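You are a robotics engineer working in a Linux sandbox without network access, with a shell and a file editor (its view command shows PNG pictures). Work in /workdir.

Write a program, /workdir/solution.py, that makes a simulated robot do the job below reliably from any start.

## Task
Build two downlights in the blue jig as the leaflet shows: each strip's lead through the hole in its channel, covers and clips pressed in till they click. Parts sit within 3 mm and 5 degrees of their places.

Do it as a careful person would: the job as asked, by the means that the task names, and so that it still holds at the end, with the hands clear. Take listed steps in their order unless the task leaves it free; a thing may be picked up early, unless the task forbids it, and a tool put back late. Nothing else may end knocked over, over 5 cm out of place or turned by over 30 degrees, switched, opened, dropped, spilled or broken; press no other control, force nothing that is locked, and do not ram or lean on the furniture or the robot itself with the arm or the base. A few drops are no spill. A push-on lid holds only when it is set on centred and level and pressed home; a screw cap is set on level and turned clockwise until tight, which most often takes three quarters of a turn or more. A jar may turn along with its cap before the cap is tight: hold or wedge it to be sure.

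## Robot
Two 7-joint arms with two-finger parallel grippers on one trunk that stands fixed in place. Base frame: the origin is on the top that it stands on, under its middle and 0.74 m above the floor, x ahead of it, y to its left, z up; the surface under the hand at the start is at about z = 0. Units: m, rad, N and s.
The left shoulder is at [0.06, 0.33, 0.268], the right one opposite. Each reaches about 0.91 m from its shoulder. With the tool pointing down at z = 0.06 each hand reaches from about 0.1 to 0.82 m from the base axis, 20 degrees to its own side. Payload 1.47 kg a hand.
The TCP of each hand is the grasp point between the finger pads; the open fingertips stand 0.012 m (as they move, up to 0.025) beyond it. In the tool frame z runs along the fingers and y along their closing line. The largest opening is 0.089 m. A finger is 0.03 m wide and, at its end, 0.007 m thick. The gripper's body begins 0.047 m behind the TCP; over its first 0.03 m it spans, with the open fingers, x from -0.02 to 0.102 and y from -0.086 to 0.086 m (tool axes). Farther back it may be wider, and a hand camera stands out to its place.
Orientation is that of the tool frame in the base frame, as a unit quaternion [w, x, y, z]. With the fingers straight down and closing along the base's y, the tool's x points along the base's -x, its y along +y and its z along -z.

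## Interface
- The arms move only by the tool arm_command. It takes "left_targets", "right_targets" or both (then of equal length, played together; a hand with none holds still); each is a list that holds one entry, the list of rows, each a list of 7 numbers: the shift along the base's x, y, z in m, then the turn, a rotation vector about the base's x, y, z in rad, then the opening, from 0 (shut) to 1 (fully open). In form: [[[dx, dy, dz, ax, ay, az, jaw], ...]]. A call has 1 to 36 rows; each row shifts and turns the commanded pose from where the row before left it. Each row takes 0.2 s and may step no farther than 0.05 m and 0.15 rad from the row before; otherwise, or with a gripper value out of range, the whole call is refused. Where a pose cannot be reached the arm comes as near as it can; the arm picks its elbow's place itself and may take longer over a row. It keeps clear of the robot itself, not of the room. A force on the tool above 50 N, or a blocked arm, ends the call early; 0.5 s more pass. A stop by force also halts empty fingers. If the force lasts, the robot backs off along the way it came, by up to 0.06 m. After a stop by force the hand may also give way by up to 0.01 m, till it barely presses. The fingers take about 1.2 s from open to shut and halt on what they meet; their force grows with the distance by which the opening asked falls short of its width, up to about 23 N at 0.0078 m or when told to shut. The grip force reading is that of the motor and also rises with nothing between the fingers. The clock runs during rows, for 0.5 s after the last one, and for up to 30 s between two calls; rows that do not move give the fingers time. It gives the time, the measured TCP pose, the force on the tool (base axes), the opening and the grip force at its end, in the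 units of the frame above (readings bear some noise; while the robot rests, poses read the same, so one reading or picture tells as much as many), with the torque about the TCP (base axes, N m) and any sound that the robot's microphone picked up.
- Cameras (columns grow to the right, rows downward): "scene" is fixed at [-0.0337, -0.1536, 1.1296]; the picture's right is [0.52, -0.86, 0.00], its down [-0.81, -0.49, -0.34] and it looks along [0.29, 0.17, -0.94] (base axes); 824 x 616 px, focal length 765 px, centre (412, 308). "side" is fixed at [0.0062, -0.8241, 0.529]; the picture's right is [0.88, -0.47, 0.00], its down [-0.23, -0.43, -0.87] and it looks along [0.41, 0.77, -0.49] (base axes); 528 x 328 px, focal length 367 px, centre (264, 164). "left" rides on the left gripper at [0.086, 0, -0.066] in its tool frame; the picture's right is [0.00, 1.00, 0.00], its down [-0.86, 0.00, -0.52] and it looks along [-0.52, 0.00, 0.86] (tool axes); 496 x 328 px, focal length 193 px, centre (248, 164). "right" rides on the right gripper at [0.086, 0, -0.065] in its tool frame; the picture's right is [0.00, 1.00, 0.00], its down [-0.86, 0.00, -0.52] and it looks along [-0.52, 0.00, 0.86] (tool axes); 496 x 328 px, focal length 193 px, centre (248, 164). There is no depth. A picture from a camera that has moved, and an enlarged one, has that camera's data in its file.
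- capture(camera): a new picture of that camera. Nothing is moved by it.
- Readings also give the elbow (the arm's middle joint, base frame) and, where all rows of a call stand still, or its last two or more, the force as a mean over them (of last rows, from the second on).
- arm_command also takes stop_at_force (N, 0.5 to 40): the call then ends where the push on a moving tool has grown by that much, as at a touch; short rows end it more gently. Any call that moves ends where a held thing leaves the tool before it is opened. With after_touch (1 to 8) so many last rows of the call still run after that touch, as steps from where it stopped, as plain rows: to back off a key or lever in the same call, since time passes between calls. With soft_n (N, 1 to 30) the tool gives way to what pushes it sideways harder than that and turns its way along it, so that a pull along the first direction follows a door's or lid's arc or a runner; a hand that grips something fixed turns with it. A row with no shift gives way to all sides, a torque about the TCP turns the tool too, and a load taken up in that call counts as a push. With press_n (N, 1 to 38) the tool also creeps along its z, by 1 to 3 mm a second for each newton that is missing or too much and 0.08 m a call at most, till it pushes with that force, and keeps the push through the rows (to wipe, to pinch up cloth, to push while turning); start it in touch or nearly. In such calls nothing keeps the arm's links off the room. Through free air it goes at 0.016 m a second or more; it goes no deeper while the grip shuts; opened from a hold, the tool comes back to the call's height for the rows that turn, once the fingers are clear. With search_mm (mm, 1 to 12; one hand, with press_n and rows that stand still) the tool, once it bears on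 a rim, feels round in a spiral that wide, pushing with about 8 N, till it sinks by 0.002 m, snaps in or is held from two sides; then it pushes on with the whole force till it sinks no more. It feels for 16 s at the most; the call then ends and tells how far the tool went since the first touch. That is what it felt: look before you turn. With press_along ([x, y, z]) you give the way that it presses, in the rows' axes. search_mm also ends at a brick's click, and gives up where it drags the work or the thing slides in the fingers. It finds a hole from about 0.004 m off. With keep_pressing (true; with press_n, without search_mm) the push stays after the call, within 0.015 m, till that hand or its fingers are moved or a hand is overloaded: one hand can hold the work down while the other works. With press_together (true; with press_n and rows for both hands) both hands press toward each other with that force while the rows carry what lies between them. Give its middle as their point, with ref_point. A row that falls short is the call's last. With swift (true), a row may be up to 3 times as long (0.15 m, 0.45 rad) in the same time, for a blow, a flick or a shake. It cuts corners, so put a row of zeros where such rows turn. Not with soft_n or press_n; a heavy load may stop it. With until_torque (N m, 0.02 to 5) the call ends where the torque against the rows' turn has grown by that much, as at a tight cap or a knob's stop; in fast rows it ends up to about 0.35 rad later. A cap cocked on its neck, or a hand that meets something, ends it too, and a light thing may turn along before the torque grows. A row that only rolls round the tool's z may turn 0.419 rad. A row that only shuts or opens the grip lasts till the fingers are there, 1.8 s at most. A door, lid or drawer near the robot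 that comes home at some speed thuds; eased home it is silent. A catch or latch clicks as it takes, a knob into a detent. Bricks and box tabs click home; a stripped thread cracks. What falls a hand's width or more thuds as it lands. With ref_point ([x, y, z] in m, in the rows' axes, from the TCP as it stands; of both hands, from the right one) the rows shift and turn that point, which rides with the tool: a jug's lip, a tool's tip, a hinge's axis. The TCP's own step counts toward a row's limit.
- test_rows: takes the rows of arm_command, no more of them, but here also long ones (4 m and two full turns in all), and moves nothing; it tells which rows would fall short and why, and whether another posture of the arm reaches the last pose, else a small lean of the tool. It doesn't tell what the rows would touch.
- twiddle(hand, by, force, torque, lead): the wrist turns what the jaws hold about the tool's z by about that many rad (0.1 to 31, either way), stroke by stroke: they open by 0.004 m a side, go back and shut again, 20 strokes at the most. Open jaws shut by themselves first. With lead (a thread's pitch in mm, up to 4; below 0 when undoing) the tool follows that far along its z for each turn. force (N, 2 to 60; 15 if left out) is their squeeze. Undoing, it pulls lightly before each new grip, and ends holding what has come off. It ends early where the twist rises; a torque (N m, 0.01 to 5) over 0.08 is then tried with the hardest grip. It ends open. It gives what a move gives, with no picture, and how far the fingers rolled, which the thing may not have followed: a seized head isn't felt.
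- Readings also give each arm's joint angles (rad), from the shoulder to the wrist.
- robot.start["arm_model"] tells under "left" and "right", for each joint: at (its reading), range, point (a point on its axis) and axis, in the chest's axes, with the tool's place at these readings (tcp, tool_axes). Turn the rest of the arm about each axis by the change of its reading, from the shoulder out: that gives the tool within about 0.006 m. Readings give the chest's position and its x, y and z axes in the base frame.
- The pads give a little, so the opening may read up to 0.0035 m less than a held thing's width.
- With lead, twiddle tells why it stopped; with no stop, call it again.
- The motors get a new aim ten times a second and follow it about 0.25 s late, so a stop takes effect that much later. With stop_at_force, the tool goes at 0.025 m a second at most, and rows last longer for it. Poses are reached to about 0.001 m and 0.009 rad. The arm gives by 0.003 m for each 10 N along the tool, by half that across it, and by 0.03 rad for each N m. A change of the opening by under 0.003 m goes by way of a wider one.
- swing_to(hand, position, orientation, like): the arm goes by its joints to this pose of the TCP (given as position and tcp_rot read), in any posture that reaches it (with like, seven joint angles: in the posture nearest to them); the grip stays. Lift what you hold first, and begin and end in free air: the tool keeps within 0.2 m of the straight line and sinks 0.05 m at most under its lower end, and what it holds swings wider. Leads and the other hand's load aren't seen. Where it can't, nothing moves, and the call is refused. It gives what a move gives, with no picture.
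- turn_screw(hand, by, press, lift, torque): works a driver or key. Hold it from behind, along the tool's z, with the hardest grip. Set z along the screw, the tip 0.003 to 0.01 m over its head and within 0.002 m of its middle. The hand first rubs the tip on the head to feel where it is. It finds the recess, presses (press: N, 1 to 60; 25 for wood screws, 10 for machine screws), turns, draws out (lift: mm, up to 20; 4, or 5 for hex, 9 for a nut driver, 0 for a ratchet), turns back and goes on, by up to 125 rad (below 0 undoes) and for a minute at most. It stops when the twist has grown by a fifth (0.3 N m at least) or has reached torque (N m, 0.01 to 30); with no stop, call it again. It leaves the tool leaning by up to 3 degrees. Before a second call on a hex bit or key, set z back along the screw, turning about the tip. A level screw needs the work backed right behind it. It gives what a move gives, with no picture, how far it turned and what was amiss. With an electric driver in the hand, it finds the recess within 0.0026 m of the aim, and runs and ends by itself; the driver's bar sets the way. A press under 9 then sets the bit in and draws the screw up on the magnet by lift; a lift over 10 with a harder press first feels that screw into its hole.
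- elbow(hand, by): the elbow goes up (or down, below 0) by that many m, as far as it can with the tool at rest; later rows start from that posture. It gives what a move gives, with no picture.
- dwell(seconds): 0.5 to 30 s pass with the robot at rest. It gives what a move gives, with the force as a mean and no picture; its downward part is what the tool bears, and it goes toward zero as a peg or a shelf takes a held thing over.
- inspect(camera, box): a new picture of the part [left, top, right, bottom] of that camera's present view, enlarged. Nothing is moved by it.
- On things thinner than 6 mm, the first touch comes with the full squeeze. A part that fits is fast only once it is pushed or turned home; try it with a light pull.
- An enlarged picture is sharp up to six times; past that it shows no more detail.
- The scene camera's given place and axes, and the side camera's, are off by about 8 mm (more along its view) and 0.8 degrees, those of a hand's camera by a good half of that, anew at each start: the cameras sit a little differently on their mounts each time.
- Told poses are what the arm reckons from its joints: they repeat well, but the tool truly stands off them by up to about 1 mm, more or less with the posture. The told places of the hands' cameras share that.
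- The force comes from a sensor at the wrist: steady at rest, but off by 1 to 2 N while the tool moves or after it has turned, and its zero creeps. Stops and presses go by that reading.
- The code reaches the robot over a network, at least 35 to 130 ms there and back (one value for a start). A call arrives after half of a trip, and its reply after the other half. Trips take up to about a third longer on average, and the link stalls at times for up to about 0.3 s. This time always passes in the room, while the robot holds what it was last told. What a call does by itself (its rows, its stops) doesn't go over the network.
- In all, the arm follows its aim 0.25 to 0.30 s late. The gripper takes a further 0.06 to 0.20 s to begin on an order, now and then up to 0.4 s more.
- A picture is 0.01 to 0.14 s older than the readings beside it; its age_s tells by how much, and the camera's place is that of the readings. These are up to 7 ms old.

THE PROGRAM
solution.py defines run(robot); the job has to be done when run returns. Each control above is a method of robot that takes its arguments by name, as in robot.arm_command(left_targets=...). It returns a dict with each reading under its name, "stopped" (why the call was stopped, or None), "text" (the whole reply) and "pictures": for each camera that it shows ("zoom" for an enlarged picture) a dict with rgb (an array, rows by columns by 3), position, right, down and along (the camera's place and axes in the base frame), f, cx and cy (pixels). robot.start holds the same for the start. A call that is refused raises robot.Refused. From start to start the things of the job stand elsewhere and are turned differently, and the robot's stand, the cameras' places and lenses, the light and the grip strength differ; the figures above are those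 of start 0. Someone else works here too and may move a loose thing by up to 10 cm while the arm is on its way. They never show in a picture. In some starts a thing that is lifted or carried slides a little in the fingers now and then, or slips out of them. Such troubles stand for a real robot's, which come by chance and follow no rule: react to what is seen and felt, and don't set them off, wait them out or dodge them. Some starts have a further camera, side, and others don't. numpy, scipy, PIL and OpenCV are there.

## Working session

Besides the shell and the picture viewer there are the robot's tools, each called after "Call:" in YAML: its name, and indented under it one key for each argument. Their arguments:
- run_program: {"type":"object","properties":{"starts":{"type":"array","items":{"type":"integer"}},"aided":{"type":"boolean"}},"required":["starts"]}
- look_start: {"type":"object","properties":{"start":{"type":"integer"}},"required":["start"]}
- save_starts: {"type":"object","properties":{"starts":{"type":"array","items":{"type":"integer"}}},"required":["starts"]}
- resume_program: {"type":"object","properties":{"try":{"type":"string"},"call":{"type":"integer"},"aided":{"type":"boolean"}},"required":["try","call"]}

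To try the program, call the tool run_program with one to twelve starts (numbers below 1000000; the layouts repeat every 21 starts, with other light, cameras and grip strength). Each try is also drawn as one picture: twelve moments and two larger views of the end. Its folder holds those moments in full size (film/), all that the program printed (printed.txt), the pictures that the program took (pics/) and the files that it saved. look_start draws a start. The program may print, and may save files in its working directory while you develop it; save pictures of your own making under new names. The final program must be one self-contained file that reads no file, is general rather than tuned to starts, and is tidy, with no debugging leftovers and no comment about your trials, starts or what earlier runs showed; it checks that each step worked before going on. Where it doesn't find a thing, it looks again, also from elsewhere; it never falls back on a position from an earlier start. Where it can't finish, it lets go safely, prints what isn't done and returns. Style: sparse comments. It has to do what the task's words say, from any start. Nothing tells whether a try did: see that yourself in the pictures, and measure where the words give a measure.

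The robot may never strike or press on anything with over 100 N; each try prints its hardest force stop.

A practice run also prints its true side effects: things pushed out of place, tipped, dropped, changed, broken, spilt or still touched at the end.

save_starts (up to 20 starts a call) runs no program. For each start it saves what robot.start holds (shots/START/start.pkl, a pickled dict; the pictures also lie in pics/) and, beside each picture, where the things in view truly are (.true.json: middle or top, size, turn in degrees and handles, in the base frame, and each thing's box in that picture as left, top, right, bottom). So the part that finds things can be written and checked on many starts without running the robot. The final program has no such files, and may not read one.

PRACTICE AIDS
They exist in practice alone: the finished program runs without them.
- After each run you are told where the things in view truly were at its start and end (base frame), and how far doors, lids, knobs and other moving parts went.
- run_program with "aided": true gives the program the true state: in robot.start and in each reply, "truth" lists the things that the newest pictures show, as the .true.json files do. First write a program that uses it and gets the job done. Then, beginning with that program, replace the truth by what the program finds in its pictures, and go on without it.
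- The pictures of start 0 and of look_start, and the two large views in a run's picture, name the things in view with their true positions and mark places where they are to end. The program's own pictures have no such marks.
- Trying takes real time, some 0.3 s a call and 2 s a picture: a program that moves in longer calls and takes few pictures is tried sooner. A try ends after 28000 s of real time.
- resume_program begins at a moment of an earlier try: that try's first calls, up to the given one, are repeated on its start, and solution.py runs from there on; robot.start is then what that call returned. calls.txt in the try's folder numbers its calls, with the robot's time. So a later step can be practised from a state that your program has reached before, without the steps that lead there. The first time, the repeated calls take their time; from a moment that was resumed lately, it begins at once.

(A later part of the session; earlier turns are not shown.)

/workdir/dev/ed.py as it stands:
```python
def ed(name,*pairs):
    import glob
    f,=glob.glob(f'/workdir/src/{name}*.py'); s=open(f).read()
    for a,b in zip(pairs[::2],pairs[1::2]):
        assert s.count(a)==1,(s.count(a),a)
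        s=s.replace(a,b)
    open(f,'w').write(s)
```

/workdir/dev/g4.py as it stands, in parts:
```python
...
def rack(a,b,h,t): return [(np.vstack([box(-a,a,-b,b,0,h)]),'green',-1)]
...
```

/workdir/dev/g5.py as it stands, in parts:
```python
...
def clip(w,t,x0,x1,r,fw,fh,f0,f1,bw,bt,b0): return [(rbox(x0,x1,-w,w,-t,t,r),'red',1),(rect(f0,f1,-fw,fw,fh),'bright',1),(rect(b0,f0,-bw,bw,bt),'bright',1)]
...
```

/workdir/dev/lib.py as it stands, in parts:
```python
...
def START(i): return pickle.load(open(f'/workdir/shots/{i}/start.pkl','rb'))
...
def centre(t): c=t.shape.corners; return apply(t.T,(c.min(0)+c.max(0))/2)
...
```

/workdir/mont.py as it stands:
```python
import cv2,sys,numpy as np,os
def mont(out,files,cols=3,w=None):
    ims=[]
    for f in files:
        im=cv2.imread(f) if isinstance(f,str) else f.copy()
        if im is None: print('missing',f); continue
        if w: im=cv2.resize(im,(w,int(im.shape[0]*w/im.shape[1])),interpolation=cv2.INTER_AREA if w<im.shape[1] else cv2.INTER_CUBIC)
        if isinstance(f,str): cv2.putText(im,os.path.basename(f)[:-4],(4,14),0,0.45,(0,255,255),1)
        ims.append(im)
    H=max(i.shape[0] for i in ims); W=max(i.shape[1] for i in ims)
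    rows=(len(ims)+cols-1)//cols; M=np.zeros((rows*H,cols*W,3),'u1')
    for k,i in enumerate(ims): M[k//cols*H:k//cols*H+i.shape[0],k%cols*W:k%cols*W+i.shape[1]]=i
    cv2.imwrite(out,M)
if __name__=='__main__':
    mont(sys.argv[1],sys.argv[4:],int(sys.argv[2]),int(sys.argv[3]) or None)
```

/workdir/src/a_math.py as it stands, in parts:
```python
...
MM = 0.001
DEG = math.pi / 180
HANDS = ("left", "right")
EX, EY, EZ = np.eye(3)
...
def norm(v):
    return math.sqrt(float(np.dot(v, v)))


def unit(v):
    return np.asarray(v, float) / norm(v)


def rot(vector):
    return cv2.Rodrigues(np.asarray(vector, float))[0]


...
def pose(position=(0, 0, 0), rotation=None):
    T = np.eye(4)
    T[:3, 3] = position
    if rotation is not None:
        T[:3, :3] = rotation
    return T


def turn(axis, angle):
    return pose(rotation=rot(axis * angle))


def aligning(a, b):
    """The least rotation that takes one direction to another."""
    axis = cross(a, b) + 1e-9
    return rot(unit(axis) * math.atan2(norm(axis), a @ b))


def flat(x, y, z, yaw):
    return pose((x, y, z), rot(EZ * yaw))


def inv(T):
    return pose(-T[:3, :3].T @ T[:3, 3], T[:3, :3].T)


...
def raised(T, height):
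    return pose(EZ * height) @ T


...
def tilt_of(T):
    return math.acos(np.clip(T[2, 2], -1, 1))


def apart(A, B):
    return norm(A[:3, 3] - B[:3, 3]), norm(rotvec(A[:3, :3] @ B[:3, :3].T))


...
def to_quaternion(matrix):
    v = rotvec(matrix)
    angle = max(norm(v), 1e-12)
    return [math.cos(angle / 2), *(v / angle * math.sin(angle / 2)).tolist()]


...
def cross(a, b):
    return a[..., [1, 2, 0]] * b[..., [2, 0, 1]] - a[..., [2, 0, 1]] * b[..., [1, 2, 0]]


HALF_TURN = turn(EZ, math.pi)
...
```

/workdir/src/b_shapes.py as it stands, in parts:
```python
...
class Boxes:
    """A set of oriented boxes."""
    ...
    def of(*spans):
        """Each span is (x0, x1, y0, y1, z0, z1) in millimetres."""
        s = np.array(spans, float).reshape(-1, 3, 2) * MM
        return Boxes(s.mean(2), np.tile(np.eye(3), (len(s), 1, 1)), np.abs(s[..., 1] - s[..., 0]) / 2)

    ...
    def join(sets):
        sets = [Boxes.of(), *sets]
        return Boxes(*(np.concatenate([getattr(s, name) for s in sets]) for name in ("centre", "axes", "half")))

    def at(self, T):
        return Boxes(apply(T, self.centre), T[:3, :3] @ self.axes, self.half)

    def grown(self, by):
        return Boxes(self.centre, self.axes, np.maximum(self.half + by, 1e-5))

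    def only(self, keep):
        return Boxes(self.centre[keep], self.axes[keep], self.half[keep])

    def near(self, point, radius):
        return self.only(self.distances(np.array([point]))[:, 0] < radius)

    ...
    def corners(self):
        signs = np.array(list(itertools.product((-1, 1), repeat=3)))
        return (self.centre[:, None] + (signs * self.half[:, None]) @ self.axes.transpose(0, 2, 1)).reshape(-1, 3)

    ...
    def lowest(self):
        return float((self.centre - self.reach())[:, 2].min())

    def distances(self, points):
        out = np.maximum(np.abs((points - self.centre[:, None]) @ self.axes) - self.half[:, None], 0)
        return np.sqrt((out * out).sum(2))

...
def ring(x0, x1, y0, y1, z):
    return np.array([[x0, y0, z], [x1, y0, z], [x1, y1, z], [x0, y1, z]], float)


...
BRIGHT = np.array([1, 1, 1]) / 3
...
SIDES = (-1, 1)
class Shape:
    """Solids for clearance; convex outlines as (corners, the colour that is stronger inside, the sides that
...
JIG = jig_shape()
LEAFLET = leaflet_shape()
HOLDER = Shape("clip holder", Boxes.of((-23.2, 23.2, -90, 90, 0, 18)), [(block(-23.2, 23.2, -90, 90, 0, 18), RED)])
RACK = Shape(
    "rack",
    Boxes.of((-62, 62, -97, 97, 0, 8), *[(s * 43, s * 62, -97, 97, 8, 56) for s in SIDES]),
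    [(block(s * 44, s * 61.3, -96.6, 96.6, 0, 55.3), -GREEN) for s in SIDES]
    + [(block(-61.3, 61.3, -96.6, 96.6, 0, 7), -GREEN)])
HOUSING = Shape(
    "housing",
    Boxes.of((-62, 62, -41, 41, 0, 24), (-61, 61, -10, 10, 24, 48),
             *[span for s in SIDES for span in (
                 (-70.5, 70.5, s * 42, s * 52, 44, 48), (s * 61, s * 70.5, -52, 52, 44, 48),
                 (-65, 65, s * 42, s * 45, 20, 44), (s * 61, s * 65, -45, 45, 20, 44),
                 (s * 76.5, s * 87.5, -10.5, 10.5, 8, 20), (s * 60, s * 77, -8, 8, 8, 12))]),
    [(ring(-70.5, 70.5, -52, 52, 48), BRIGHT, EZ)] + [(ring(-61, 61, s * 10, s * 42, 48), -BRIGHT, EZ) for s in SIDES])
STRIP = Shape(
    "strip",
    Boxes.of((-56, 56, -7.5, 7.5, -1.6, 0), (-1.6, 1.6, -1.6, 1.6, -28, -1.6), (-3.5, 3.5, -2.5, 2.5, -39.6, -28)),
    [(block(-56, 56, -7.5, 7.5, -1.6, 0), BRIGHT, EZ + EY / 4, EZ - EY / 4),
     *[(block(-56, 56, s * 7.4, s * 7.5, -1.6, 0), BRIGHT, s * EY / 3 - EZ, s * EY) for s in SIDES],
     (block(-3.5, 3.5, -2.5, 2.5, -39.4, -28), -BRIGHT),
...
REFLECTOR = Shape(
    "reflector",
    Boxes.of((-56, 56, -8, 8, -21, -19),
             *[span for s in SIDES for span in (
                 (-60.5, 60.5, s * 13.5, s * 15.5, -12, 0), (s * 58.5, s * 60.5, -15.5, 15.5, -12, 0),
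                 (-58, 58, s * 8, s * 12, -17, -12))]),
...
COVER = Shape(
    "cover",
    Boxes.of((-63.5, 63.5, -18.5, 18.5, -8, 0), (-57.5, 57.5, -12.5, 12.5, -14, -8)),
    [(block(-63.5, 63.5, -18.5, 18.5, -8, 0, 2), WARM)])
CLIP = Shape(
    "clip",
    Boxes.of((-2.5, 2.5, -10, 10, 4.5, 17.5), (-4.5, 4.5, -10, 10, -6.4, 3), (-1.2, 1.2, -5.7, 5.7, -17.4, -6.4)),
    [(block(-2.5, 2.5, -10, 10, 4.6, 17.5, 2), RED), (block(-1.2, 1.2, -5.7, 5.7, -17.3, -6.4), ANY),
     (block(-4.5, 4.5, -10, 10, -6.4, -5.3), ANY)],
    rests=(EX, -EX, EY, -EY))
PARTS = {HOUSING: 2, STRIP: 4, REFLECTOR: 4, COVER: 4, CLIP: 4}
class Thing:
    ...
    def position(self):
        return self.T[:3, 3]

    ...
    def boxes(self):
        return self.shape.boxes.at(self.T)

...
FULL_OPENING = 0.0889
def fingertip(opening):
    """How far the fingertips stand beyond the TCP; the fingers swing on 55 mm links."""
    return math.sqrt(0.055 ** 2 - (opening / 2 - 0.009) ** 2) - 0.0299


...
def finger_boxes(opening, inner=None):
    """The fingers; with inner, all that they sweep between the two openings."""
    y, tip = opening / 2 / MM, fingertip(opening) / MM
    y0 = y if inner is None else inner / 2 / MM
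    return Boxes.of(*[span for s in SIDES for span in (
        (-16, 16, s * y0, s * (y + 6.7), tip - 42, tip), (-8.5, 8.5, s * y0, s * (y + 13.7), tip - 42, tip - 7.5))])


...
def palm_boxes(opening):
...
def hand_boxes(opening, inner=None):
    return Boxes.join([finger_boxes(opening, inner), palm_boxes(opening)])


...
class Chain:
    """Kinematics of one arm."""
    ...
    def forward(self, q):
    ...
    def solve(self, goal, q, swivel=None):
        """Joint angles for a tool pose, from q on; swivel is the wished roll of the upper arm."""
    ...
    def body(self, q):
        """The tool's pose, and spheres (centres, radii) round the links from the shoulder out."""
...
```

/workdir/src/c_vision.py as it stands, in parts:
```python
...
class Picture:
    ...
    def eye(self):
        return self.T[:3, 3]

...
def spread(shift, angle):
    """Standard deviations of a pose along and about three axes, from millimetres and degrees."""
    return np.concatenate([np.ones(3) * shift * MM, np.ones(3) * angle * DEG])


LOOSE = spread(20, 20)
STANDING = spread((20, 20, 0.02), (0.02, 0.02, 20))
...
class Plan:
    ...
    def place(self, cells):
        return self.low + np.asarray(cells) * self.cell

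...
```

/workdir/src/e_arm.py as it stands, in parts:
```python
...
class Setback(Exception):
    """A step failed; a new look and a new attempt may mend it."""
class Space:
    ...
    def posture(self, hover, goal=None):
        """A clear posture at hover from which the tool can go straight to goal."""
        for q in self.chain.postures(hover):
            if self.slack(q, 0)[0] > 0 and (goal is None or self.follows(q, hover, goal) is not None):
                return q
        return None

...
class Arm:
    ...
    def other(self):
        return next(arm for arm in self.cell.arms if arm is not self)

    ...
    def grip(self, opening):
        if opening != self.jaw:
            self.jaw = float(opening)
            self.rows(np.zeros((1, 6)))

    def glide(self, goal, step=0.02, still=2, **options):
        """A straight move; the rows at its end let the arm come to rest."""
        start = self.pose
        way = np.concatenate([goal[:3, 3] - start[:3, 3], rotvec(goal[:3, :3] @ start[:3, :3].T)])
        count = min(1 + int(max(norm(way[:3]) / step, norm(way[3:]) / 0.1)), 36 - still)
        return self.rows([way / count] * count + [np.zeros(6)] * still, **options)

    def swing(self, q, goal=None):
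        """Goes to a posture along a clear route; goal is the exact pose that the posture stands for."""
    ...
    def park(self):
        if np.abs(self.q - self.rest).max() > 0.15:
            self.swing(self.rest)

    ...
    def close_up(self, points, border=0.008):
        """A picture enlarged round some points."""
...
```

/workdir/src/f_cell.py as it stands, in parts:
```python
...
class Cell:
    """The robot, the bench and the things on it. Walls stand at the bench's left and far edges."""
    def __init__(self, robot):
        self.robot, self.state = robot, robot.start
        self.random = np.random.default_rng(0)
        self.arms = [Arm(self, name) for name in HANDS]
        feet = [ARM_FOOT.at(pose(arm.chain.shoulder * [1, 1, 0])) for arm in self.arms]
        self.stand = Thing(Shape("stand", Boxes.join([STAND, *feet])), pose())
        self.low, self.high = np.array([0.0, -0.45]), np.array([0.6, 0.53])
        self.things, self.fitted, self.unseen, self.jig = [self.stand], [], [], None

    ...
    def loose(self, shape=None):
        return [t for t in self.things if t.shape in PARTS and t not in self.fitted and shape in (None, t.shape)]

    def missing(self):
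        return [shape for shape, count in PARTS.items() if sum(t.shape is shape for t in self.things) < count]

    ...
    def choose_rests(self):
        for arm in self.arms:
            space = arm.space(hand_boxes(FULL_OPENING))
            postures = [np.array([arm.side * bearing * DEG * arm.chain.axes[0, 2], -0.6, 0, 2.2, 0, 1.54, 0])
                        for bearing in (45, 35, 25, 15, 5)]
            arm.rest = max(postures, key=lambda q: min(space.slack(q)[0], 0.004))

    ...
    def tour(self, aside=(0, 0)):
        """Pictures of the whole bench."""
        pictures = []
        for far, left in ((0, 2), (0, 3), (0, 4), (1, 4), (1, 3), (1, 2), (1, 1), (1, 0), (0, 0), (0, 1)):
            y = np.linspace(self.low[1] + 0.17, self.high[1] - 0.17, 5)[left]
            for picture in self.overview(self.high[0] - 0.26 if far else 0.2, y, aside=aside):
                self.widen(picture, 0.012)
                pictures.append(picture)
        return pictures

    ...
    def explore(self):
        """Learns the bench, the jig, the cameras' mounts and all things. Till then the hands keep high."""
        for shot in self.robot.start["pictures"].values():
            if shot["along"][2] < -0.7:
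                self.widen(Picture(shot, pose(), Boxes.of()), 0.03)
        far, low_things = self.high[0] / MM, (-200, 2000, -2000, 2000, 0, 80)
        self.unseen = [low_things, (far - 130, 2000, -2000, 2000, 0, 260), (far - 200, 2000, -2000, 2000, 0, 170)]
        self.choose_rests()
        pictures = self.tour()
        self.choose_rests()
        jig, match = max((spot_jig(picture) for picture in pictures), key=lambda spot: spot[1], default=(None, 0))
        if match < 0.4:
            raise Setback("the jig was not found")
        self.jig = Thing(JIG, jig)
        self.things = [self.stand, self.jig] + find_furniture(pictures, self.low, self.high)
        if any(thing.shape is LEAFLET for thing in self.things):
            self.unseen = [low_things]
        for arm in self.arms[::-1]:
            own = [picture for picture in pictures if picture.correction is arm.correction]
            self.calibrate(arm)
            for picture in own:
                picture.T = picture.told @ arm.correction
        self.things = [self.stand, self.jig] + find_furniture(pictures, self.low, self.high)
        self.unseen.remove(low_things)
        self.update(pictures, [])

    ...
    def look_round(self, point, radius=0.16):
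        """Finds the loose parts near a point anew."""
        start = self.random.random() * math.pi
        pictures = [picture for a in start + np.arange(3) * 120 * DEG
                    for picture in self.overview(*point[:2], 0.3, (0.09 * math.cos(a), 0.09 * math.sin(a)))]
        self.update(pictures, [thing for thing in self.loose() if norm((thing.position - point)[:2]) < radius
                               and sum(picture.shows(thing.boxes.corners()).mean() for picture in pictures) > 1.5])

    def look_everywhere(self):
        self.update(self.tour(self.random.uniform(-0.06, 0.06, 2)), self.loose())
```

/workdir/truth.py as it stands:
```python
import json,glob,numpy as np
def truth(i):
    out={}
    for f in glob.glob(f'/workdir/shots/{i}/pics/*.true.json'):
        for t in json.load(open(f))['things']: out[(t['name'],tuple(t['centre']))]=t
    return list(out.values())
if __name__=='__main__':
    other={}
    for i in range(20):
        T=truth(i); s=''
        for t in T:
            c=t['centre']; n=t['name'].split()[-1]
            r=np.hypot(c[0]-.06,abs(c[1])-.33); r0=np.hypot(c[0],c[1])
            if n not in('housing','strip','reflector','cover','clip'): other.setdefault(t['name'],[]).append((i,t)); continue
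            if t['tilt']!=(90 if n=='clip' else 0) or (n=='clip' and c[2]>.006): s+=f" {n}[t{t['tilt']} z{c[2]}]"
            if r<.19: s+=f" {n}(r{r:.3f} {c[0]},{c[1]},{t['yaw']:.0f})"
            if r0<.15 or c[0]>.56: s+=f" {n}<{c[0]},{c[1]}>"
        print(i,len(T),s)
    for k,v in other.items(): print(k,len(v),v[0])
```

```bash
cd /workdir && python3 - <<'E'
exec(open('/workdir/dev/ed.py').read())
ed('f_','''        self.low, self.high = np.array([0.0, -0.45]), np.array([0.6, 0.53])
''','''        links = np.vstack([arm.chain.body(arm.q)[1][:, :2] for arm in self.arms])
        self.low, self.high = links.min(0) - 0.06, links.max(0) + 0.06
''','''                pictures.append(picture)
        return pictures''','''                self.choose_rests()
                pictures.append(picture)
        return pictures''','''        pictures = self.tour()
        self.choose_rests()
''','''        pictures = self.tour()
''')
ed('b_','''    def only(self''','''    def swept(self, way):
        shifts = np.outer(np.linspace(0, 1, 2 + int(norm(way) / 0.012)), way)
        return Boxes((shifts[:, None] + self.centre).reshape(-1, 3), np.tile(self.axes, (len(shifts), 1, 1)),
                     np.tile(self.half, (len(shifts), 1)))

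    def only(self''',
"+ [(ring(-61, 61, s * 10, s * 42, 48), -BRIGHT, EZ) for s in SIDES])","+ [(ring(-61, 61, s * 10, s * 42, 48), -BRIGHT, EZ) for s in SIDES])")
E
cat > src/g_plan.py <<'E'


# ---------------------------------------------------------------- choosing grasps

class Grasp:
    """The tool's pose in a part's frame. Only a firm grasp is used to fit the part."""

    def __init__(self, tool, width, cost, firm):
        self.tool, self.width, self.cost, self.firm = tool, width, cost, firm


def grasp_family(shape, closing, approach, width, tips, tilts, cost=0.0, firm_below=0.0, per_degree=0.06):
    """Grasps across width mm. Each tip is (x, y, z, cost): where the fingers' end, or its leading corner, comes."""
    family, width = {}, width * MM
    for (*tip, dear), tilt, twin, flip in itertools.product(tips, tilts, (pose(), HALF_TURN), (pose(), HALF_TURN)):
        frame = pose(np.array(tip) * MM, np.column_stack([cross(closing, approach), closing, approach]))
        tool = twin @ frame @ turn(EY, tilt * DEG) @ pose((np.sign(tilt) * 0.016, 0, -fingertip(width))) @ flip
        total = cost + dear + per_degree * abs(tilt)
        if hand_boxes(width + MM).at(tool).gap(shape.boxes) > 0:
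            family[tuple(np.round(tool, 5).flat)] = Grasp(tool, width, total, total < firm_below)
    return list(family.values())


@functools.lru_cache
def grasps(shape):
    def along(y, z, places=(0, 15, 30, 45)):
        return [(x, y, z, 0.05 * x) for x in places] + [(-x, y, z, 0.05 * x) for x in places]

    tilts, few = (0, 12, -12, 25, -25, 40, -40, 55, -55), (0, 25, -25)
    families = {
        HOUSING: [(EY, -EZ, 20, along(0, 37, (0, 15, 25)), tilts, 0, 2),
                  (EY, EZ, 82, along(0, 16, (0, 30)), few, 2),
                  (EZ, -EY, 48, along(20, 24, (0, 45)), few, 2)],
        STRIP: [(EY, -EZ, 15, along(0, -6), (0,), 0, 2),
                (EY, -EZ, 15, along(0, -9), tilts[1:], 0, 2),
                (EZ, -EY, 1.6, along(-3, -0.8, (24, 36, 50)), tilts[:7], 1),
                (EX, -EY, 7, [(0, -1, z, 0) for z in (-21, -27, -34, -42)], (0,), 4),
                (EX, -EY, 7, [(0, -1.5, -34, 0)], (-45, -25, 25, 45), 4),
                (EY, EZ, 5, [(0, 0, -28, 0)], few, 4)],
        REFLECTOR: [(EY, -EZ, 31, along(0, -6), (0,), 0, 2),
                    (EY, -EZ, 31, along(0, -10), tilts[1:], 0.3, 2),
                    (EY, EZ, 31, along(0, -2), few, 2),
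                    (EZ, -EY, 21, along(-10, -10.5), few, 2)],
        COVER: [(EY, -EZ, 37, along(0, -6.5), tilts[:3], 0, 2),
                (EY, -EZ, 37, along(0, -12), tilts[3:], 1),
                (EY, EZ, 37, along(0, -1.5), few, 2),
                (EZ, -EY, 14, along(-5, -7), few, 2)],
        CLIP: [(EY, -EX, 20, [(-3.2, 0, z, 0.1 * abs(z - 8)) for z in (4, 8, 12)], (-20, -30, -40, -50), 0, 9, 0),
               (EY, -EZ, 20, [(x, 0, z, 0.1 * z) for x in (0, 10) for z in (0, 7)], (0,), 0, 9),
               (EY, -EZ, 20, [(x, 0, 0, 0) for x in (-4, 0, 4)], (15, 30), 0, 9, 0.01),
               (EY, -EX, 20, [(x, 0, z, 0.05 * abs(z - 5) + 0.3 * (x + 3)) for x in (-3, -1) for z in (-13, -4, 5, 15, 24)],
                (0,), 1),
               (EY, -EX, 20, [(-3.2, 0, z, 0) for z in (-2, 5, 11)], (-10, 10, 25, 45), 1.5, 0, 0.02),
               (EY, EZ, 20, [(0, 0, 10, 0)], (0, 25), 2),
               (EX, -EY, 9, [(0, y, z, 0.1 * y) for y in (-3, 3) for z in (-13, -1, 10)], few, 2.5),
               (EX, -EY, 5, [(0, y, 21, 0.1 * y) for y in (-3, 3)], (0,), 3),
               (EZ, -EX, 35, [(-3, y, 0, 0.05 * abs(y)) for y in (-10, 0, 10)], (0,), 4),
               (EZ, -EY, 35, [(x, -2, 0, 0.05 * abs(x)) for x in (-10, 0, 10)], (0, 25, -25, 45, -45), 4)]}
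    return [grasp for family in families[shape] for grasp in grasp_family(shape, *family)]


class Visit:
    """A straight way of an arm from a hover to a goal, where it grips or lets go, and back."""

    def __init__(self, goal, back, opening, cost):
        self.goal, self.back, self.opening, self.cost = goal, back, opening, cost
        self.arm = self.grasp = self.hover = self.q = self.target = None

    def before(self, distance):
        return pose(self.back * distance) @ self.goal


def access(goal, width, solid, backs):
    """How the gripper alone can come to a goal and open there, or None."""
    solid = solid.near(goal[:3, 3], 0.26)
    if hand_boxes(width).at(goal).gap(solid, 0.002) < 0.6 * MM:
        return None
    for (spare, outside, cost), back in itertools.product(((7, 3, 0), (4.5, 2, 0.3), (3, 1, 1), (1.8, 0, 3)), backs):
        widest = width + 2 * (spare + outside) * MM
        hand = Boxes.join([finger_boxes(widest, width), palm_boxes(widest).grown(3 * MM)]).at(goal)
        if hand.swept(back * 0.06).gap(solid, 0.002) > 0.6 * MM:
            tight = finger_boxes(width).at(raised(goal, 0.003)).gap(solid, 0.003)
            return Visit(goal, back, width + 2 * spare * MM, cost + 0.5 * (3 - tight / MM))
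    return None


def reached(visit, arm, load, solid, other_q=None):
    """A copy of a visit with a hover and a posture for that arm, or None; load is in the tool's frame."""
    hand = Boxes.join([hand_boxes(visit.opening), load])
    space = arm.space(hand, other_q, solid)
    high = max(0.06, 0.115 - hand.at(visit.goal).lowest())
    clear = (visit.before(d) for d in (high, 0.05, high + 0.03) if hand.at(visit.before(d)).gap(space.solid) > 0.012)
    for hover in itertools.islice(clear, 2):
        q = space.posture(hover, visit.goal)
        if q is not None:
            visit = copy.copy(visit)
            visit.arm, visit.hover, visit.q = arm, hover, q
            visit.cost += 0.1 * abs(q[6]) + 0.4 * abs(q[2]) + 0.2 * abs(q[4]) + 2 * max(1.1 - q[3], q[3] - 2.8, 0)
            return visit
    return None


def cheapest(options, work_out, limit=math.inf):
    """The cheapest visit that work_out makes of (least cost, *arguments) options, or None."""
    best = None
    for least, *arguments in sorted(options, key=lambda option: option[0]):
        if least > limit - 0.05:
            break
        visit = work_out(*arguments)
        if visit and visit.cost + least < limit:
            best, limit = visit, visit.cost + least
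            best.cost = limit
    return best


class Target:
    """Where a part is to go: a pose in the frame of the thing that takes it, or on the bench."""

    def __init__(self, base, seat, cost=0.0):
        self.base, self.seat, self.cost = base, seat, cost

    @property
    def T(self):
        return self.base.T @ self.seat if self.base else self.seat

    def release(self, load, width):
        """The tool's pose for letting go; the fingers stay above a housing's channel."""
        goal = self.T @ inv(load.T)
        if self.base and self.base.shape is HOUSING:
            rim = 0.0205 if load.shape is CLIP else 0.048
            short = rim + MM - finger_boxes(width).at(inv(self.base.T) @ goal).lowest()
            return raised(goal, np.clip(short, 0, {STRIP: 0.033, REFLECTOR: 0.013}.get(load.shape, 0.003)))
        return goal


class Planner:
    """Plans for one thing among the others as they now stand."""

    def __init__(self, cell, thing, extra=Boxes.of()):
        self.cell, self.thing, self.shape = cell, thing, thing.shape
        self.solid = Boxes.join([cell.solid(thing), extra])

    def put(self, arm, held, width, targets):
        """The visit that sets the part, held at that pose in the tool's frame, on one of the targets."""
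        load = Thing(self.shape, held)

        def work_out(target, goal):
            visit = access(goal, width, self.solid, [EZ])
            if visit:
                visit.target = target
                return reached(visit, arm, load.boxes, self.solid)
            return None

        options = []
        for target, twin in itertools.product(targets, (pose(), HALF_TURN)):
            target = Target(target.base, target.seat @ twin, target.cost)
            if (target.T @ inv(held))[2, 2] < -0.25:
                options.append((target.cost, target, target.release(load, width)))
        options = sorted(options, key=lambda option: option[0])[:48]
        return next(filter(None, (cheapest(options[i:i + 4], work_out) for i in range(0, len(options), 4))), None)

    def pick(self, usable, firm=False, limit=math.inf, arms=None):
        """The cheapest visit that takes the part up with a grasp that is usable for that arm."""
        usable = functools.lru_cache(None)(usable)

        @functools.lru_cache(None)
        def way_in(grasp, lean):
            tip = pose(EZ * (fingertip(grasp.width) - 0.004))
            goal = self.thing.T @ grasp.tool @ tip @ turn(EX, lean * DEG) @ inv(tip)
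            if goal[2, 2] > -0.4 or abs(goal[2, 1]) > 0.65:
                return None
            upward = unit(EZ - goal[2, 1] * goal[:3, 1])
            return access(goal, grasp.width + abs(lean) * 0.15 * MM, self.solid, [upward, -goal[:3, 2]])

        def work_out(arm, grasp, lean):
            visit = way_in(grasp, lean)
            visit = visit and reached(visit, arm, self.shape.boxes.at(inv(grasp.tool)), self.solid)
            if visit and usable(arm, grasp):
                visit.grasp = grasp
                return visit
            return None

        return cheapest([(grasp.cost + 0.15 * abs(lean) + self.cell.shunned(arm, self.thing.T @ grasp.tool),
                          arm, grasp, lean) for grasp in grasps(self.shape) if grasp.firm or not firm
                         for lean in (0, 8, -8, 16, -16) for arm in arms or self.cell.arms], work_out, limit)

    def move(self, targets, firm=False, limit=math.inf):
        """A pick after which the same hand can set the part on one of the targets."""
        return self.pick(lambda arm, grasp: self.put(arm, inv(grasp.tool), grasp.width, targets), firm, limit)

    def meeting(self, giver, held, width, targets):
        """The visits of giver and taker for passing the part to a grasp that suits one of the targets."""
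        taker, first = giver.other, inv(held)
        leaving = hand_boxes(width + 0.012, width).at(first).swept(first[:3, 2] * -0.06)
        fitting = (grasp for grasp in sorted(grasps(self.shape), key=lambda grasp: grasp.cost)
                   if grasp.firm and hand_boxes(grasp.width + 0.014, grasp.width).at(grasp.tool)
                   .swept(grasp.tool[:3, 2] * -0.06).gap(leaving) > 0.003
                   and self.put(taker, inv(grasp.tool), grasp.width, targets))
        for grasp in itertools.islice(fitting, 4):
            facing = pose(rotation=aligning(unit(first[:3, 2] - grasp.tool[:3, 2]), EY * -giver.side))
            turns = [turn(EZ, yaw * DEG) @ turn(EX, dip * DEG) @ turn(EY, roll * DEG) @ facing
                     for yaw in (0, 30, -30) for dip in (0, 20, -20) for roll in range(0, 360, 30)]
            turns.sort(key=lambda R: sum((R @ tool)[2, 2] - 0.3 * (R @ tool)[2, 0] for tool in (first, grasp.tool)))
            for height, R in itertools.product((0.17, 0.24), turns[:10]):
                T = pose((0.3, 0, height)) @ R
                give = reached(Visit(T @ first, -(T @ first)[:3, 2], width + 0.012, 0),
                               giver, self.shape.boxes.at(held), self.solid)
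                if not give or hand_boxes(width).at(give.goal).gap(self.solid) < 0.015:
                    continue
                goal = T @ grasp.tool
                take = access(goal, grasp.width, self.solid, [-goal[:3, 2]])
                take = take and reached(take, taker, Boxes.of(), self.solid, giver.chain.solve(give.goal, give.q))
                if take:
                    take.grasp = grasp
                    return give, take
        return None

    def free_places(self):
        """Targets on the clear bench, where the part rests, or falls from its edge to rest, the right way up."""
        cell = self.cell
        spots = np.array(list(itertools.product(np.arange(0.12, cell.high[0] - 0.12, 0.02),
                                                np.arange(cell.low[1] + 0.12, cell.high[1] - 0.16, 0.02), [0.01])))
        room = self.solid.only(self.solid.centre[:, 2] > 0).distances(spots).min(0)
        stretch = np.min([np.linalg.norm((spots - arm.chain.shoulder)[:, :2], axis=1) for arm in cell.arms], 0)
        costs = (60 * np.maximum(self.shape.radius + 0.06 - room, 0) + 60 * np.maximum(np.abs(stretch - 0.37) - 0.1, 0)
                 + 2 * np.linalg.norm(spots - self.thing.position, axis=1))
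        rest = turn(EY, 90 * DEG) if self.shape is CLIP else pose()
        rolls = (0,) if self.shape in (HOUSING, STRIP) else (0, 30, -30, 55, -55)
        targets = []
        for _ in range(5):
            best = costs.argmin()
            for yaw, roll in itertools.product(range(0, 360 if self.shape is CLIP else 180, 45), rolls):
                T = flat(*spots[best], yaw * DEG) @ turn(EX, roll * DEG) @ rest
                T = raised(T, -self.shape.boxes.at(T).lowest())
                if self.shape.boxes.at(raised(T, 0.01)).gap(self.solid) > 0.009 and room[best] > 0.04:
                    targets.append(Target(None, T, costs[best] + 0.03 * abs(roll)))
            costs[np.linalg.norm(spots - spots[best], axis=1) < 0.1] = math.inf
        return targets

    def parking(self):
        """Targets for setting the part aside: for a strip the rack's free slots, else the clear bench."""
        slots = [Target(rack, pose((0, y * MM, 0.0536))) for rack in self.cell.things for y in (-72, 72, -24, 24)
                 if rack.shape is RACK and self.shape is STRIP]
        slots = [slot for slot in slots
                 if STRIP.boxes.at(slot.T).gap(self.cell.others(self.thing, slot.base)) > 0.008]
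        return slots + [Target(None, place.seat, place.cost + 5) for place in self.free_places()]
E
cat > src/h_job.py <<'E'


# ---------------------------------------------------------------- the job

SEATS = {HOUSING: (0, 65, 30), STRIP: (0, 26, 25.6), REFLECTOR: (0, 26, 47), COVER: (0, 26, 56), CLIP: (82, 0, 26.4)}
# How far above its seat a part is still clear of what takes it.
CLEAR_ABOVE = {HOUSING: 0.018, STRIP: 0.046, REFLECTOR: 0.028, COVER: 0.012, CLIP: 0.017}
IN_HAND = spread((10, 1, 10), (2, 15, 2))
ON_JIG = spread((20, 20, 0.3), (0.1, 0.1, 20))
TOUCH, PRESS = 4, 28


class Fitter:
    """Does the steps of the leaflet."""

    def __init__(self, cell):
        self.cell = cell
        self.open_seats = {}

    def take(self, thing, visit):
        """Grips a thing, after looking at it from the hover and again from close above."""
        arm, grasp, cell = visit.arm, visit.grasp, self.cell
        tool = inv(thing.T) @ visit.goal
        depth = (thing.boxes.corners() @ visit.back).max() - (finger_boxes(grasp.width).at(visit.goal).corners()
                                                              @ visit.back).min()
        arm.swing(visit.q, visit.hover)
        arm.grip(visit.opening)
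        pictures = []
        for reach in (0.007, 0.003):
            pictures.append(arm.close_up(thing.boxes.corners()))
            fit = settle(thing.shape, thing.T, pictures[-1:], cell.others(thing), reach, 0.15 * MM)
            DEBUG("take", thing, fit, pictures[-1])
            if fit.belief < 0.6:
                raise Setback(f"the {thing.shape.name} is not where it was seen")
            thing.T, visit.goal = fit.T, fit.T @ tool
            if hand_boxes(visit.opening, grasp.width).at(visit.goal).gap(cell.solid(thing)) < -0.5 * MM:
                raise Setback(f"no room for the fingers at the {thing.shape.name}")
            arm.glide(visit.before(depth + 0.012))
        arm.glide(visit.goal, 0.005, 0, stop_at_force=TOUCH)
        if apart(arm.pose, visit.goal)[0] > 0.0025:
            cell.failures.append((arm, thing.T @ grasp.tool))
            raise Setback(f"the fingers did not get to the {thing.shape.name}")
        arm.grip(0)
        if not -0.004 < arm.opening - grasp.width < 0.003:
            cell.failures.append((arm, thing.T @ grasp.tool))
            arm.grip(visit.opening)
            raise Setback(f"the fingers did not shut on the {thing.shape.name}")
        arm.load, arm.width = Thing(thing.shape, inv(grasp.tool)), grasp.width

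    def check_load(self, arm, picture):
        load = arm.load
        T = arm.pose @ load.T
        fit = fit_pose(load.shape, T, [picture], IN_HAND, 0.003, slack=0.15 * MM, axes=arm.pose[:3, :3])
        if fit.belief < 0.75:
            slid = (arm.pose @ pose((x, 0, z)) @ load.T for x, z in ((0, 0), (0, 0.005), (0.006, 0), (-0.006, 0)))
            fit = max([fit] + [fit_pose(load.shape, guess, [picture], IN_HAND, 0.008, slack=0.15 * MM,
                                        axes=arm.pose[:3, :3]) for guess in slid], key=lambda fit: fit.belief)
        DEBUG("load", Thing(load.shape, T), fit, picture, arm.pose)
        if arm.opening < arm.width - 0.006 or (fit.belief < 0.3 and arm.opening < 0.004):
            arm.load = None
            raise Setback(f"the {load.shape.name} slipped out of the fingers")
        if fit.belief > 0.5:
            load.T = inv(arm.pose) @ fit.T

    def pick_up(self, thing, visit):
        arm = visit.arm
        arm.other.park()
        self.take(thing, visit)
        self.cell.things.remove(thing)
        arm.glide(visit.before(0.015), 0.005, 0)
        arm.glide(visit.hover)
        self.check_load(arm, arm.close_up(arm.load.boxes.at(arm.pose).corners()))

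    def hand_over(self, giver, thing, targets):
        visits = Planner(self.cell, thing).meeting(giver, giver.load.T, giver.width, targets)
        if not visits:
            raise Setback(f"no way to pass the {thing.shape.name} to the other hand")
        give, take = visits
        giver.swing(give.q, give.hover)
        giver.glide(give.goal)
        self.check_load(giver, giver.close_up(giver.load.boxes.at(giver.pose).corners()))
        thing.T = giver.pose @ giver.load.T
        take.goal = thing.T @ take.grasp.tool
        self.take(thing, take)
        giver.grip(give.opening)
        giver.load = None
        giver.glide(give.hover, 0.01, 0)
        giver.park()
        self.check_load(take.arm, take.arm.close_up(thing.boxes.corners()))
        return take.arm

    def refit(self, base, picture, screen=Boxes.of()):
        """Measures the jig, the rack or a housing with the camera of the hand that is to work on it."""
        others = Boxes.join([self.cell.others(base).grown(1.5 * MM), screen])
        fit = fit_pose(base.shape, base.T, [picture], ON_JIG if base.shape is HOUSING else STANDING, 0.003, others,
                       0.15 * MM)
        DEBUG("base", base, fit, picture)
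        if fit.support > 0.6:
            base.T = fit.T

    def set_down(self, arm, thing, targets):
        """Sets the held thing on one of the targets; returns that target and whether a click was heard."""
        visit = Planner(self.cell, thing).put(arm, arm.load.T, arm.width, targets)
        if not visit:
            raise Setback(f"no way to set the {thing.shape.name} down")
        target, load, shape = visit.target, arm.load, thing.shape
        arm.swing(visit.q, visit.hover)
        for _ in range(2):
            held = load.boxes.at(arm.pose)
            region = [held.corners(), shape.boxes.at(target.T).corners()]
            if target.base and target.base.shape is HOUSING:
                region.append(target.base.boxes.corners())
            picture = arm.close_up(np.vstack(region))
            self.check_load(arm, picture)
            if target.base:
                self.refit(target.base, picture, load.boxes.at(arm.pose).grown(2 * MM))
            visit.goal = target.release(load, arm.width)
            short = (visit.goal @ load.T - target.T)[2, 3]
            arm.glide(visit.before(max(CLEAR_ABOVE[shape] - short, 0.005)))
        arm.glide(visit.before(-0.001 if short < 0.001 else 0), 0.003, 0, stop_at_force=TOUCH)
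        DEBUG("touch", (arm.pose @ load.T - target.T)[:3, 3] / MM, short / MM)
        clicked = "click" in self.cell.state["text"]
        if shape in (COVER, CLIP) and target.base:
            clicked |= "click" in arm.glide(visit.before(-0.009), 0.001, 0, stop_at_force=20)["text"]
            DEBUG("pushed", (arm.pose @ load.T - target.T)[:3, 3] / MM, clicked)
        arm.grip(visit.opening)
        arm.load, thing.T = None, target.T
        self.cell.things.append(thing)
        arm.glide(visit.hover)
        picture = arm.close_up(thing.boxes.corners())
        fit = fit_pose(shape, thing.T, [picture], LOOSE, 0.003, self.cell.others(thing), 0.15 * MM)
        DEBUG("placed", thing, fit, picture, target.T)
        return target, clicked

    def set_aside(self, thing, keep_clear=Boxes.of()):
        """Moves a thing to where it rests the right way up with room round it."""
        planner = Planner(self.cell, thing)
        targets = [target for target in planner.parking() if thing.shape.boxes.at(target.T).gap(keep_clear) > 0.015]
        visit = planner.move(targets)
        if visit:
            self.pick_up(thing, visit)
            self.set_down(visit.arm, thing, targets)
            return True
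        return self.pass_on(thing, targets)

    def pass_on(self, thing, targets):
        planner = Planner(self.cell, thing)
        visit = planner.pick(lambda arm, grasp: planner.meeting(arm, inv(grasp.tool), grasp.width, targets))
        if visit:
            self.pick_up(thing, visit)
            self.set_down(self.hand_over(visit.arm, thing, targets), thing, targets)
        return bool(visit)

    def clear_jig(self):
        """Sets aside one thing that is in the housings' way, or that they would shut in; tells if there was one."""
        cell = self.cell
        nests = Boxes.join(HOUSING.boxes.at(seat.T) for seat in self.open_seats[HOUSING]).swept(EZ * 0.05)
        for thing in sorted(cell.loose(), key=lambda thing: -thing.position[2]):
            gap = thing.boxes.gap(nests, 0.06)
            if thing.shape is not HOUSING and gap < 0.06:
                if gap < 0.006 or not Planner(cell, thing, nests.only(nests.centre[:, 2] < 0.085)).pick(
                        lambda arm, grasp: True, limit=4):
                    self.at_hand = thing
                    if self.set_aside(thing, nests):
                        return True
        return False

    def advance(self, shape):
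        """Does the next thing toward fitting a part of that shape."""
        cell, seats = self.cell, self.open_seats[shape]
        if shape is HOUSING and self.clear_jig():
            return
        best = None
        for thing in cell.loose(shape):
            visit = Planner(cell, thing).move(seats, True, best[1].cost if best else 6)
            best = (thing, visit) if visit else best
        if best:
            thing, visit = best
            self.at_hand = thing
            DEBUG("plan", thing, visit)
            self.pick_up(thing, visit)
            self.set_down(visit.arm, thing, seats)
        else:
            for thing in cell.loose(shape):
                self.at_hand = thing
                if shape is STRIP and tilt_of(thing.T) > 40 * DEG and self.pass_on(thing, seats):
                    break
                if self.set_aside(thing):
                    return
            else:
                raise Setback(f"no {shape.name} can be taken")
        cell.fitted.append(thing)
        seats.remove(min(seats, key=lambda seat: apart(seat.T, thing.T)[0]))

    def recover(self):
        for arm in self.cell.arms:
            arm.glide(raised(arm.pose, max(0.12 - arm.hand().at(arm.pose).lowest(), 0)), 0.01)
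        self.cell.look_round(self.at_hand.position)
        if self.cell.missing():
            self.cell.look_everywhere()

    def build(self):
        cell = self.cell
        cell.explore()
        DEBUG("explored", cell)
        for shape in PARTS:
            bases = [cell.jig] if shape is HOUSING else [thing for thing in cell.fitted if thing.shape is HOUSING]
            self.open_seats[shape] = [Target(base, pose(np.array(SEATS[shape]) * [s, s, 1] * MM))
                                      for base in bases for s in SIDES]
            for _ in range(12):
                if not self.open_seats[shape]:
                    break
                try:
                    self.advance(shape)
                except Setback as setback:
                    DEBUG("SETBACK", setback)
                    self.recover()


def run(robot):
    cell = Cell(robot)
    Fitter(cell).build()
    for arm in cell.arms:
        arm.park()
E
cat > dev/fake.py <<'E'
# kinematic stand-in for planner checks
exec(open('/workdir/dev/lib.py').read())
class Fake:
    class Refused(Exception): pass
    def __init__(s,i):
        s.start=START(i); s.s=dict(s.start,text='click'); s.ch={h:Chain(s.start,h) for h in HANDS}; s.swings=0
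    def set(s,h,q):
        T=s.ch[h].forward(q)[0]; s.s=dict(s.s,**{h+'_position':T[:3,3],h+'_tcp_rot':to_quaternion(T[:3,:3]),h+'_joint angles':q}); return s.s
    def swing_to(s,hand,position,orientation,like): s.swings+=1; return s.set(hand,np.array(like))
    def dwell(s,seconds): return s.s
    def arm_command(s,**k):
        h='left' if 'left_targets' in k else 'right'; R=np.array(k[h+'_targets'][0]); q=np.array(s.s[h+'_joint angles']); T=s.ch[h].forward(q)[0]; d=R.sum(0)
        q2=s.ch[h].solve(pose(T[:3,3]+d[:3],rot(d[3:6])@T[:3,:3]),q)
        if q2 is None: print('   ROW FAIL',q); q2=q
        s.s[h+'_gripper_width']=R[-1,6]*FULL_OPENING or s.w[h]
        return s.set(h,q2)
class FF:
    def __init__(s,T): s.T=T; s.support=s.belief=1; s.count=99
def fit_pose(shape,guess,*a,**k): return FF(guess)
settle=fit_pose
Arm.close_up=lambda *a,**k:None
_take=Fitter.take
def take(self,thing,visit):
    self.cell.robot.w[visit.arm.name]=visit.grasp.width
    OUT.append(f"{thing.shape.name[:2]}{visit.arm.name[0].upper()}{visit.cost:.1f}"+('' if visit.grasp.firm else f'w{visit.grasp.width*1000:.0f}')); _take(self,thing,visit)
Fitter.take=take
_sd=Fitter.set_down
def sd(self,*a):
    r=_sd(self,*a); t=a[1]; z=t.T[2,3]
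    if z<.0545 and not(t.shape is HOUSING and z>.02): OUT[-1]+='>aside'
    return r
Fitter.set_down=sd
def DEBUG(*a):
    if a[0]=='SETBACK': OUT.append(str(a[1])); raise KeyboardInterrupt
W=pickle.load(open('/workdir/dev/worlds.pkl','rb')); SH={s.name:s for s in (JIG,RACK,HOLDER,LEAFLET,*PARTS)}
def world(s):
    r=Fake(s%21 if s%21<20 else 0); r.w={}; c=Cell(r); c.low,c.high,th=W[s]
    c.things+=[Thing(SH.get(n) or Shape(n,Boxes(h*[0,0,1],np.eye(3)[None],h)),T) for n,T,h in th if n!='stand']; c.jig=c.things[1]; c.choose_rests(); c.explore=lambda:None
    return c
if __name__=='__main__':
  for s in list(map(int,sys.argv[1:])) or W:
    OUT=[]; c=world(s); t0=time.time()
    try: Fitter(c).build()
    except KeyboardInterrupt: pass
    print(s%21,round(time.time()-t0),'s',c.robot.swings,' '.join(OUT),flush=True)
E
python3 dev/t_find.py | grep OFF; timeout 550 python3 dev/fake.py 2>&1 | tail -30
```

```text
  OFF strip [0.309, 0.233, 0.024] 55 [-3.8 -0.5  3.6] 5.4 [(0.46, 15), (0.59, 60), (0.67, 60)]
  OFF reflector [0.126, -0.054, 0.011] 0 [ 4.2 -8.6 -0.5] 0.0 [(0.82, 0)]
Traceback (most recent call last):
  File "/workdir/dev/fake.py", line 43, in <module>
    try: Fitter(c).build()
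         ~~~~~~~~~~~~~~~^^
  File "/workdir/src/h_job.py", line 214, in build
    self.advance(shape)
    ~~~~~~~~~~~~^^^^^^^
  File "/workdir/src/h_job.py", line 171, in advance
    if shape is HOUSING and self.clear_jig():
                            ~~~~~~~~~~~~~~^^
  File "/workdir/src/h_job.py", line 164, in clear_jig
    if self.set_aside(thing, nests):
       ~~~~~~~~~~~~~~^^^^^^^^^^^^^^
  File "/workdir/src/h_job.py", line 139, in set_aside
    visit = planner.move(targets)
  File "/workdir/src/g_plan.py", line 189, in move
    return self.pick(lambda arm, grasp: self.put(arm, inv(grasp.tool), grasp.width, targets), firm, limit)
           ~~~~~~~~~^^^^^^^^^^^^^^^^^^^^^^^^^^^^^^^^^^^^^^^^^^^^^^^^^^^^^^^^^^^^^^^^^^^^^^^^^^^^^^^^^^^^^^
  File "/workdir/src/g_plan.py", line 183, in pick
    return cheapest([(grasp.cost + 0.15 * abs(lean) + self.cell.shunned(arm, self.thing.T @ grasp.tool),
                                                      ^^^^^^^^^^^^^^^^^
AttributeError: 'Cell' object has no attribute 'shunned'
```

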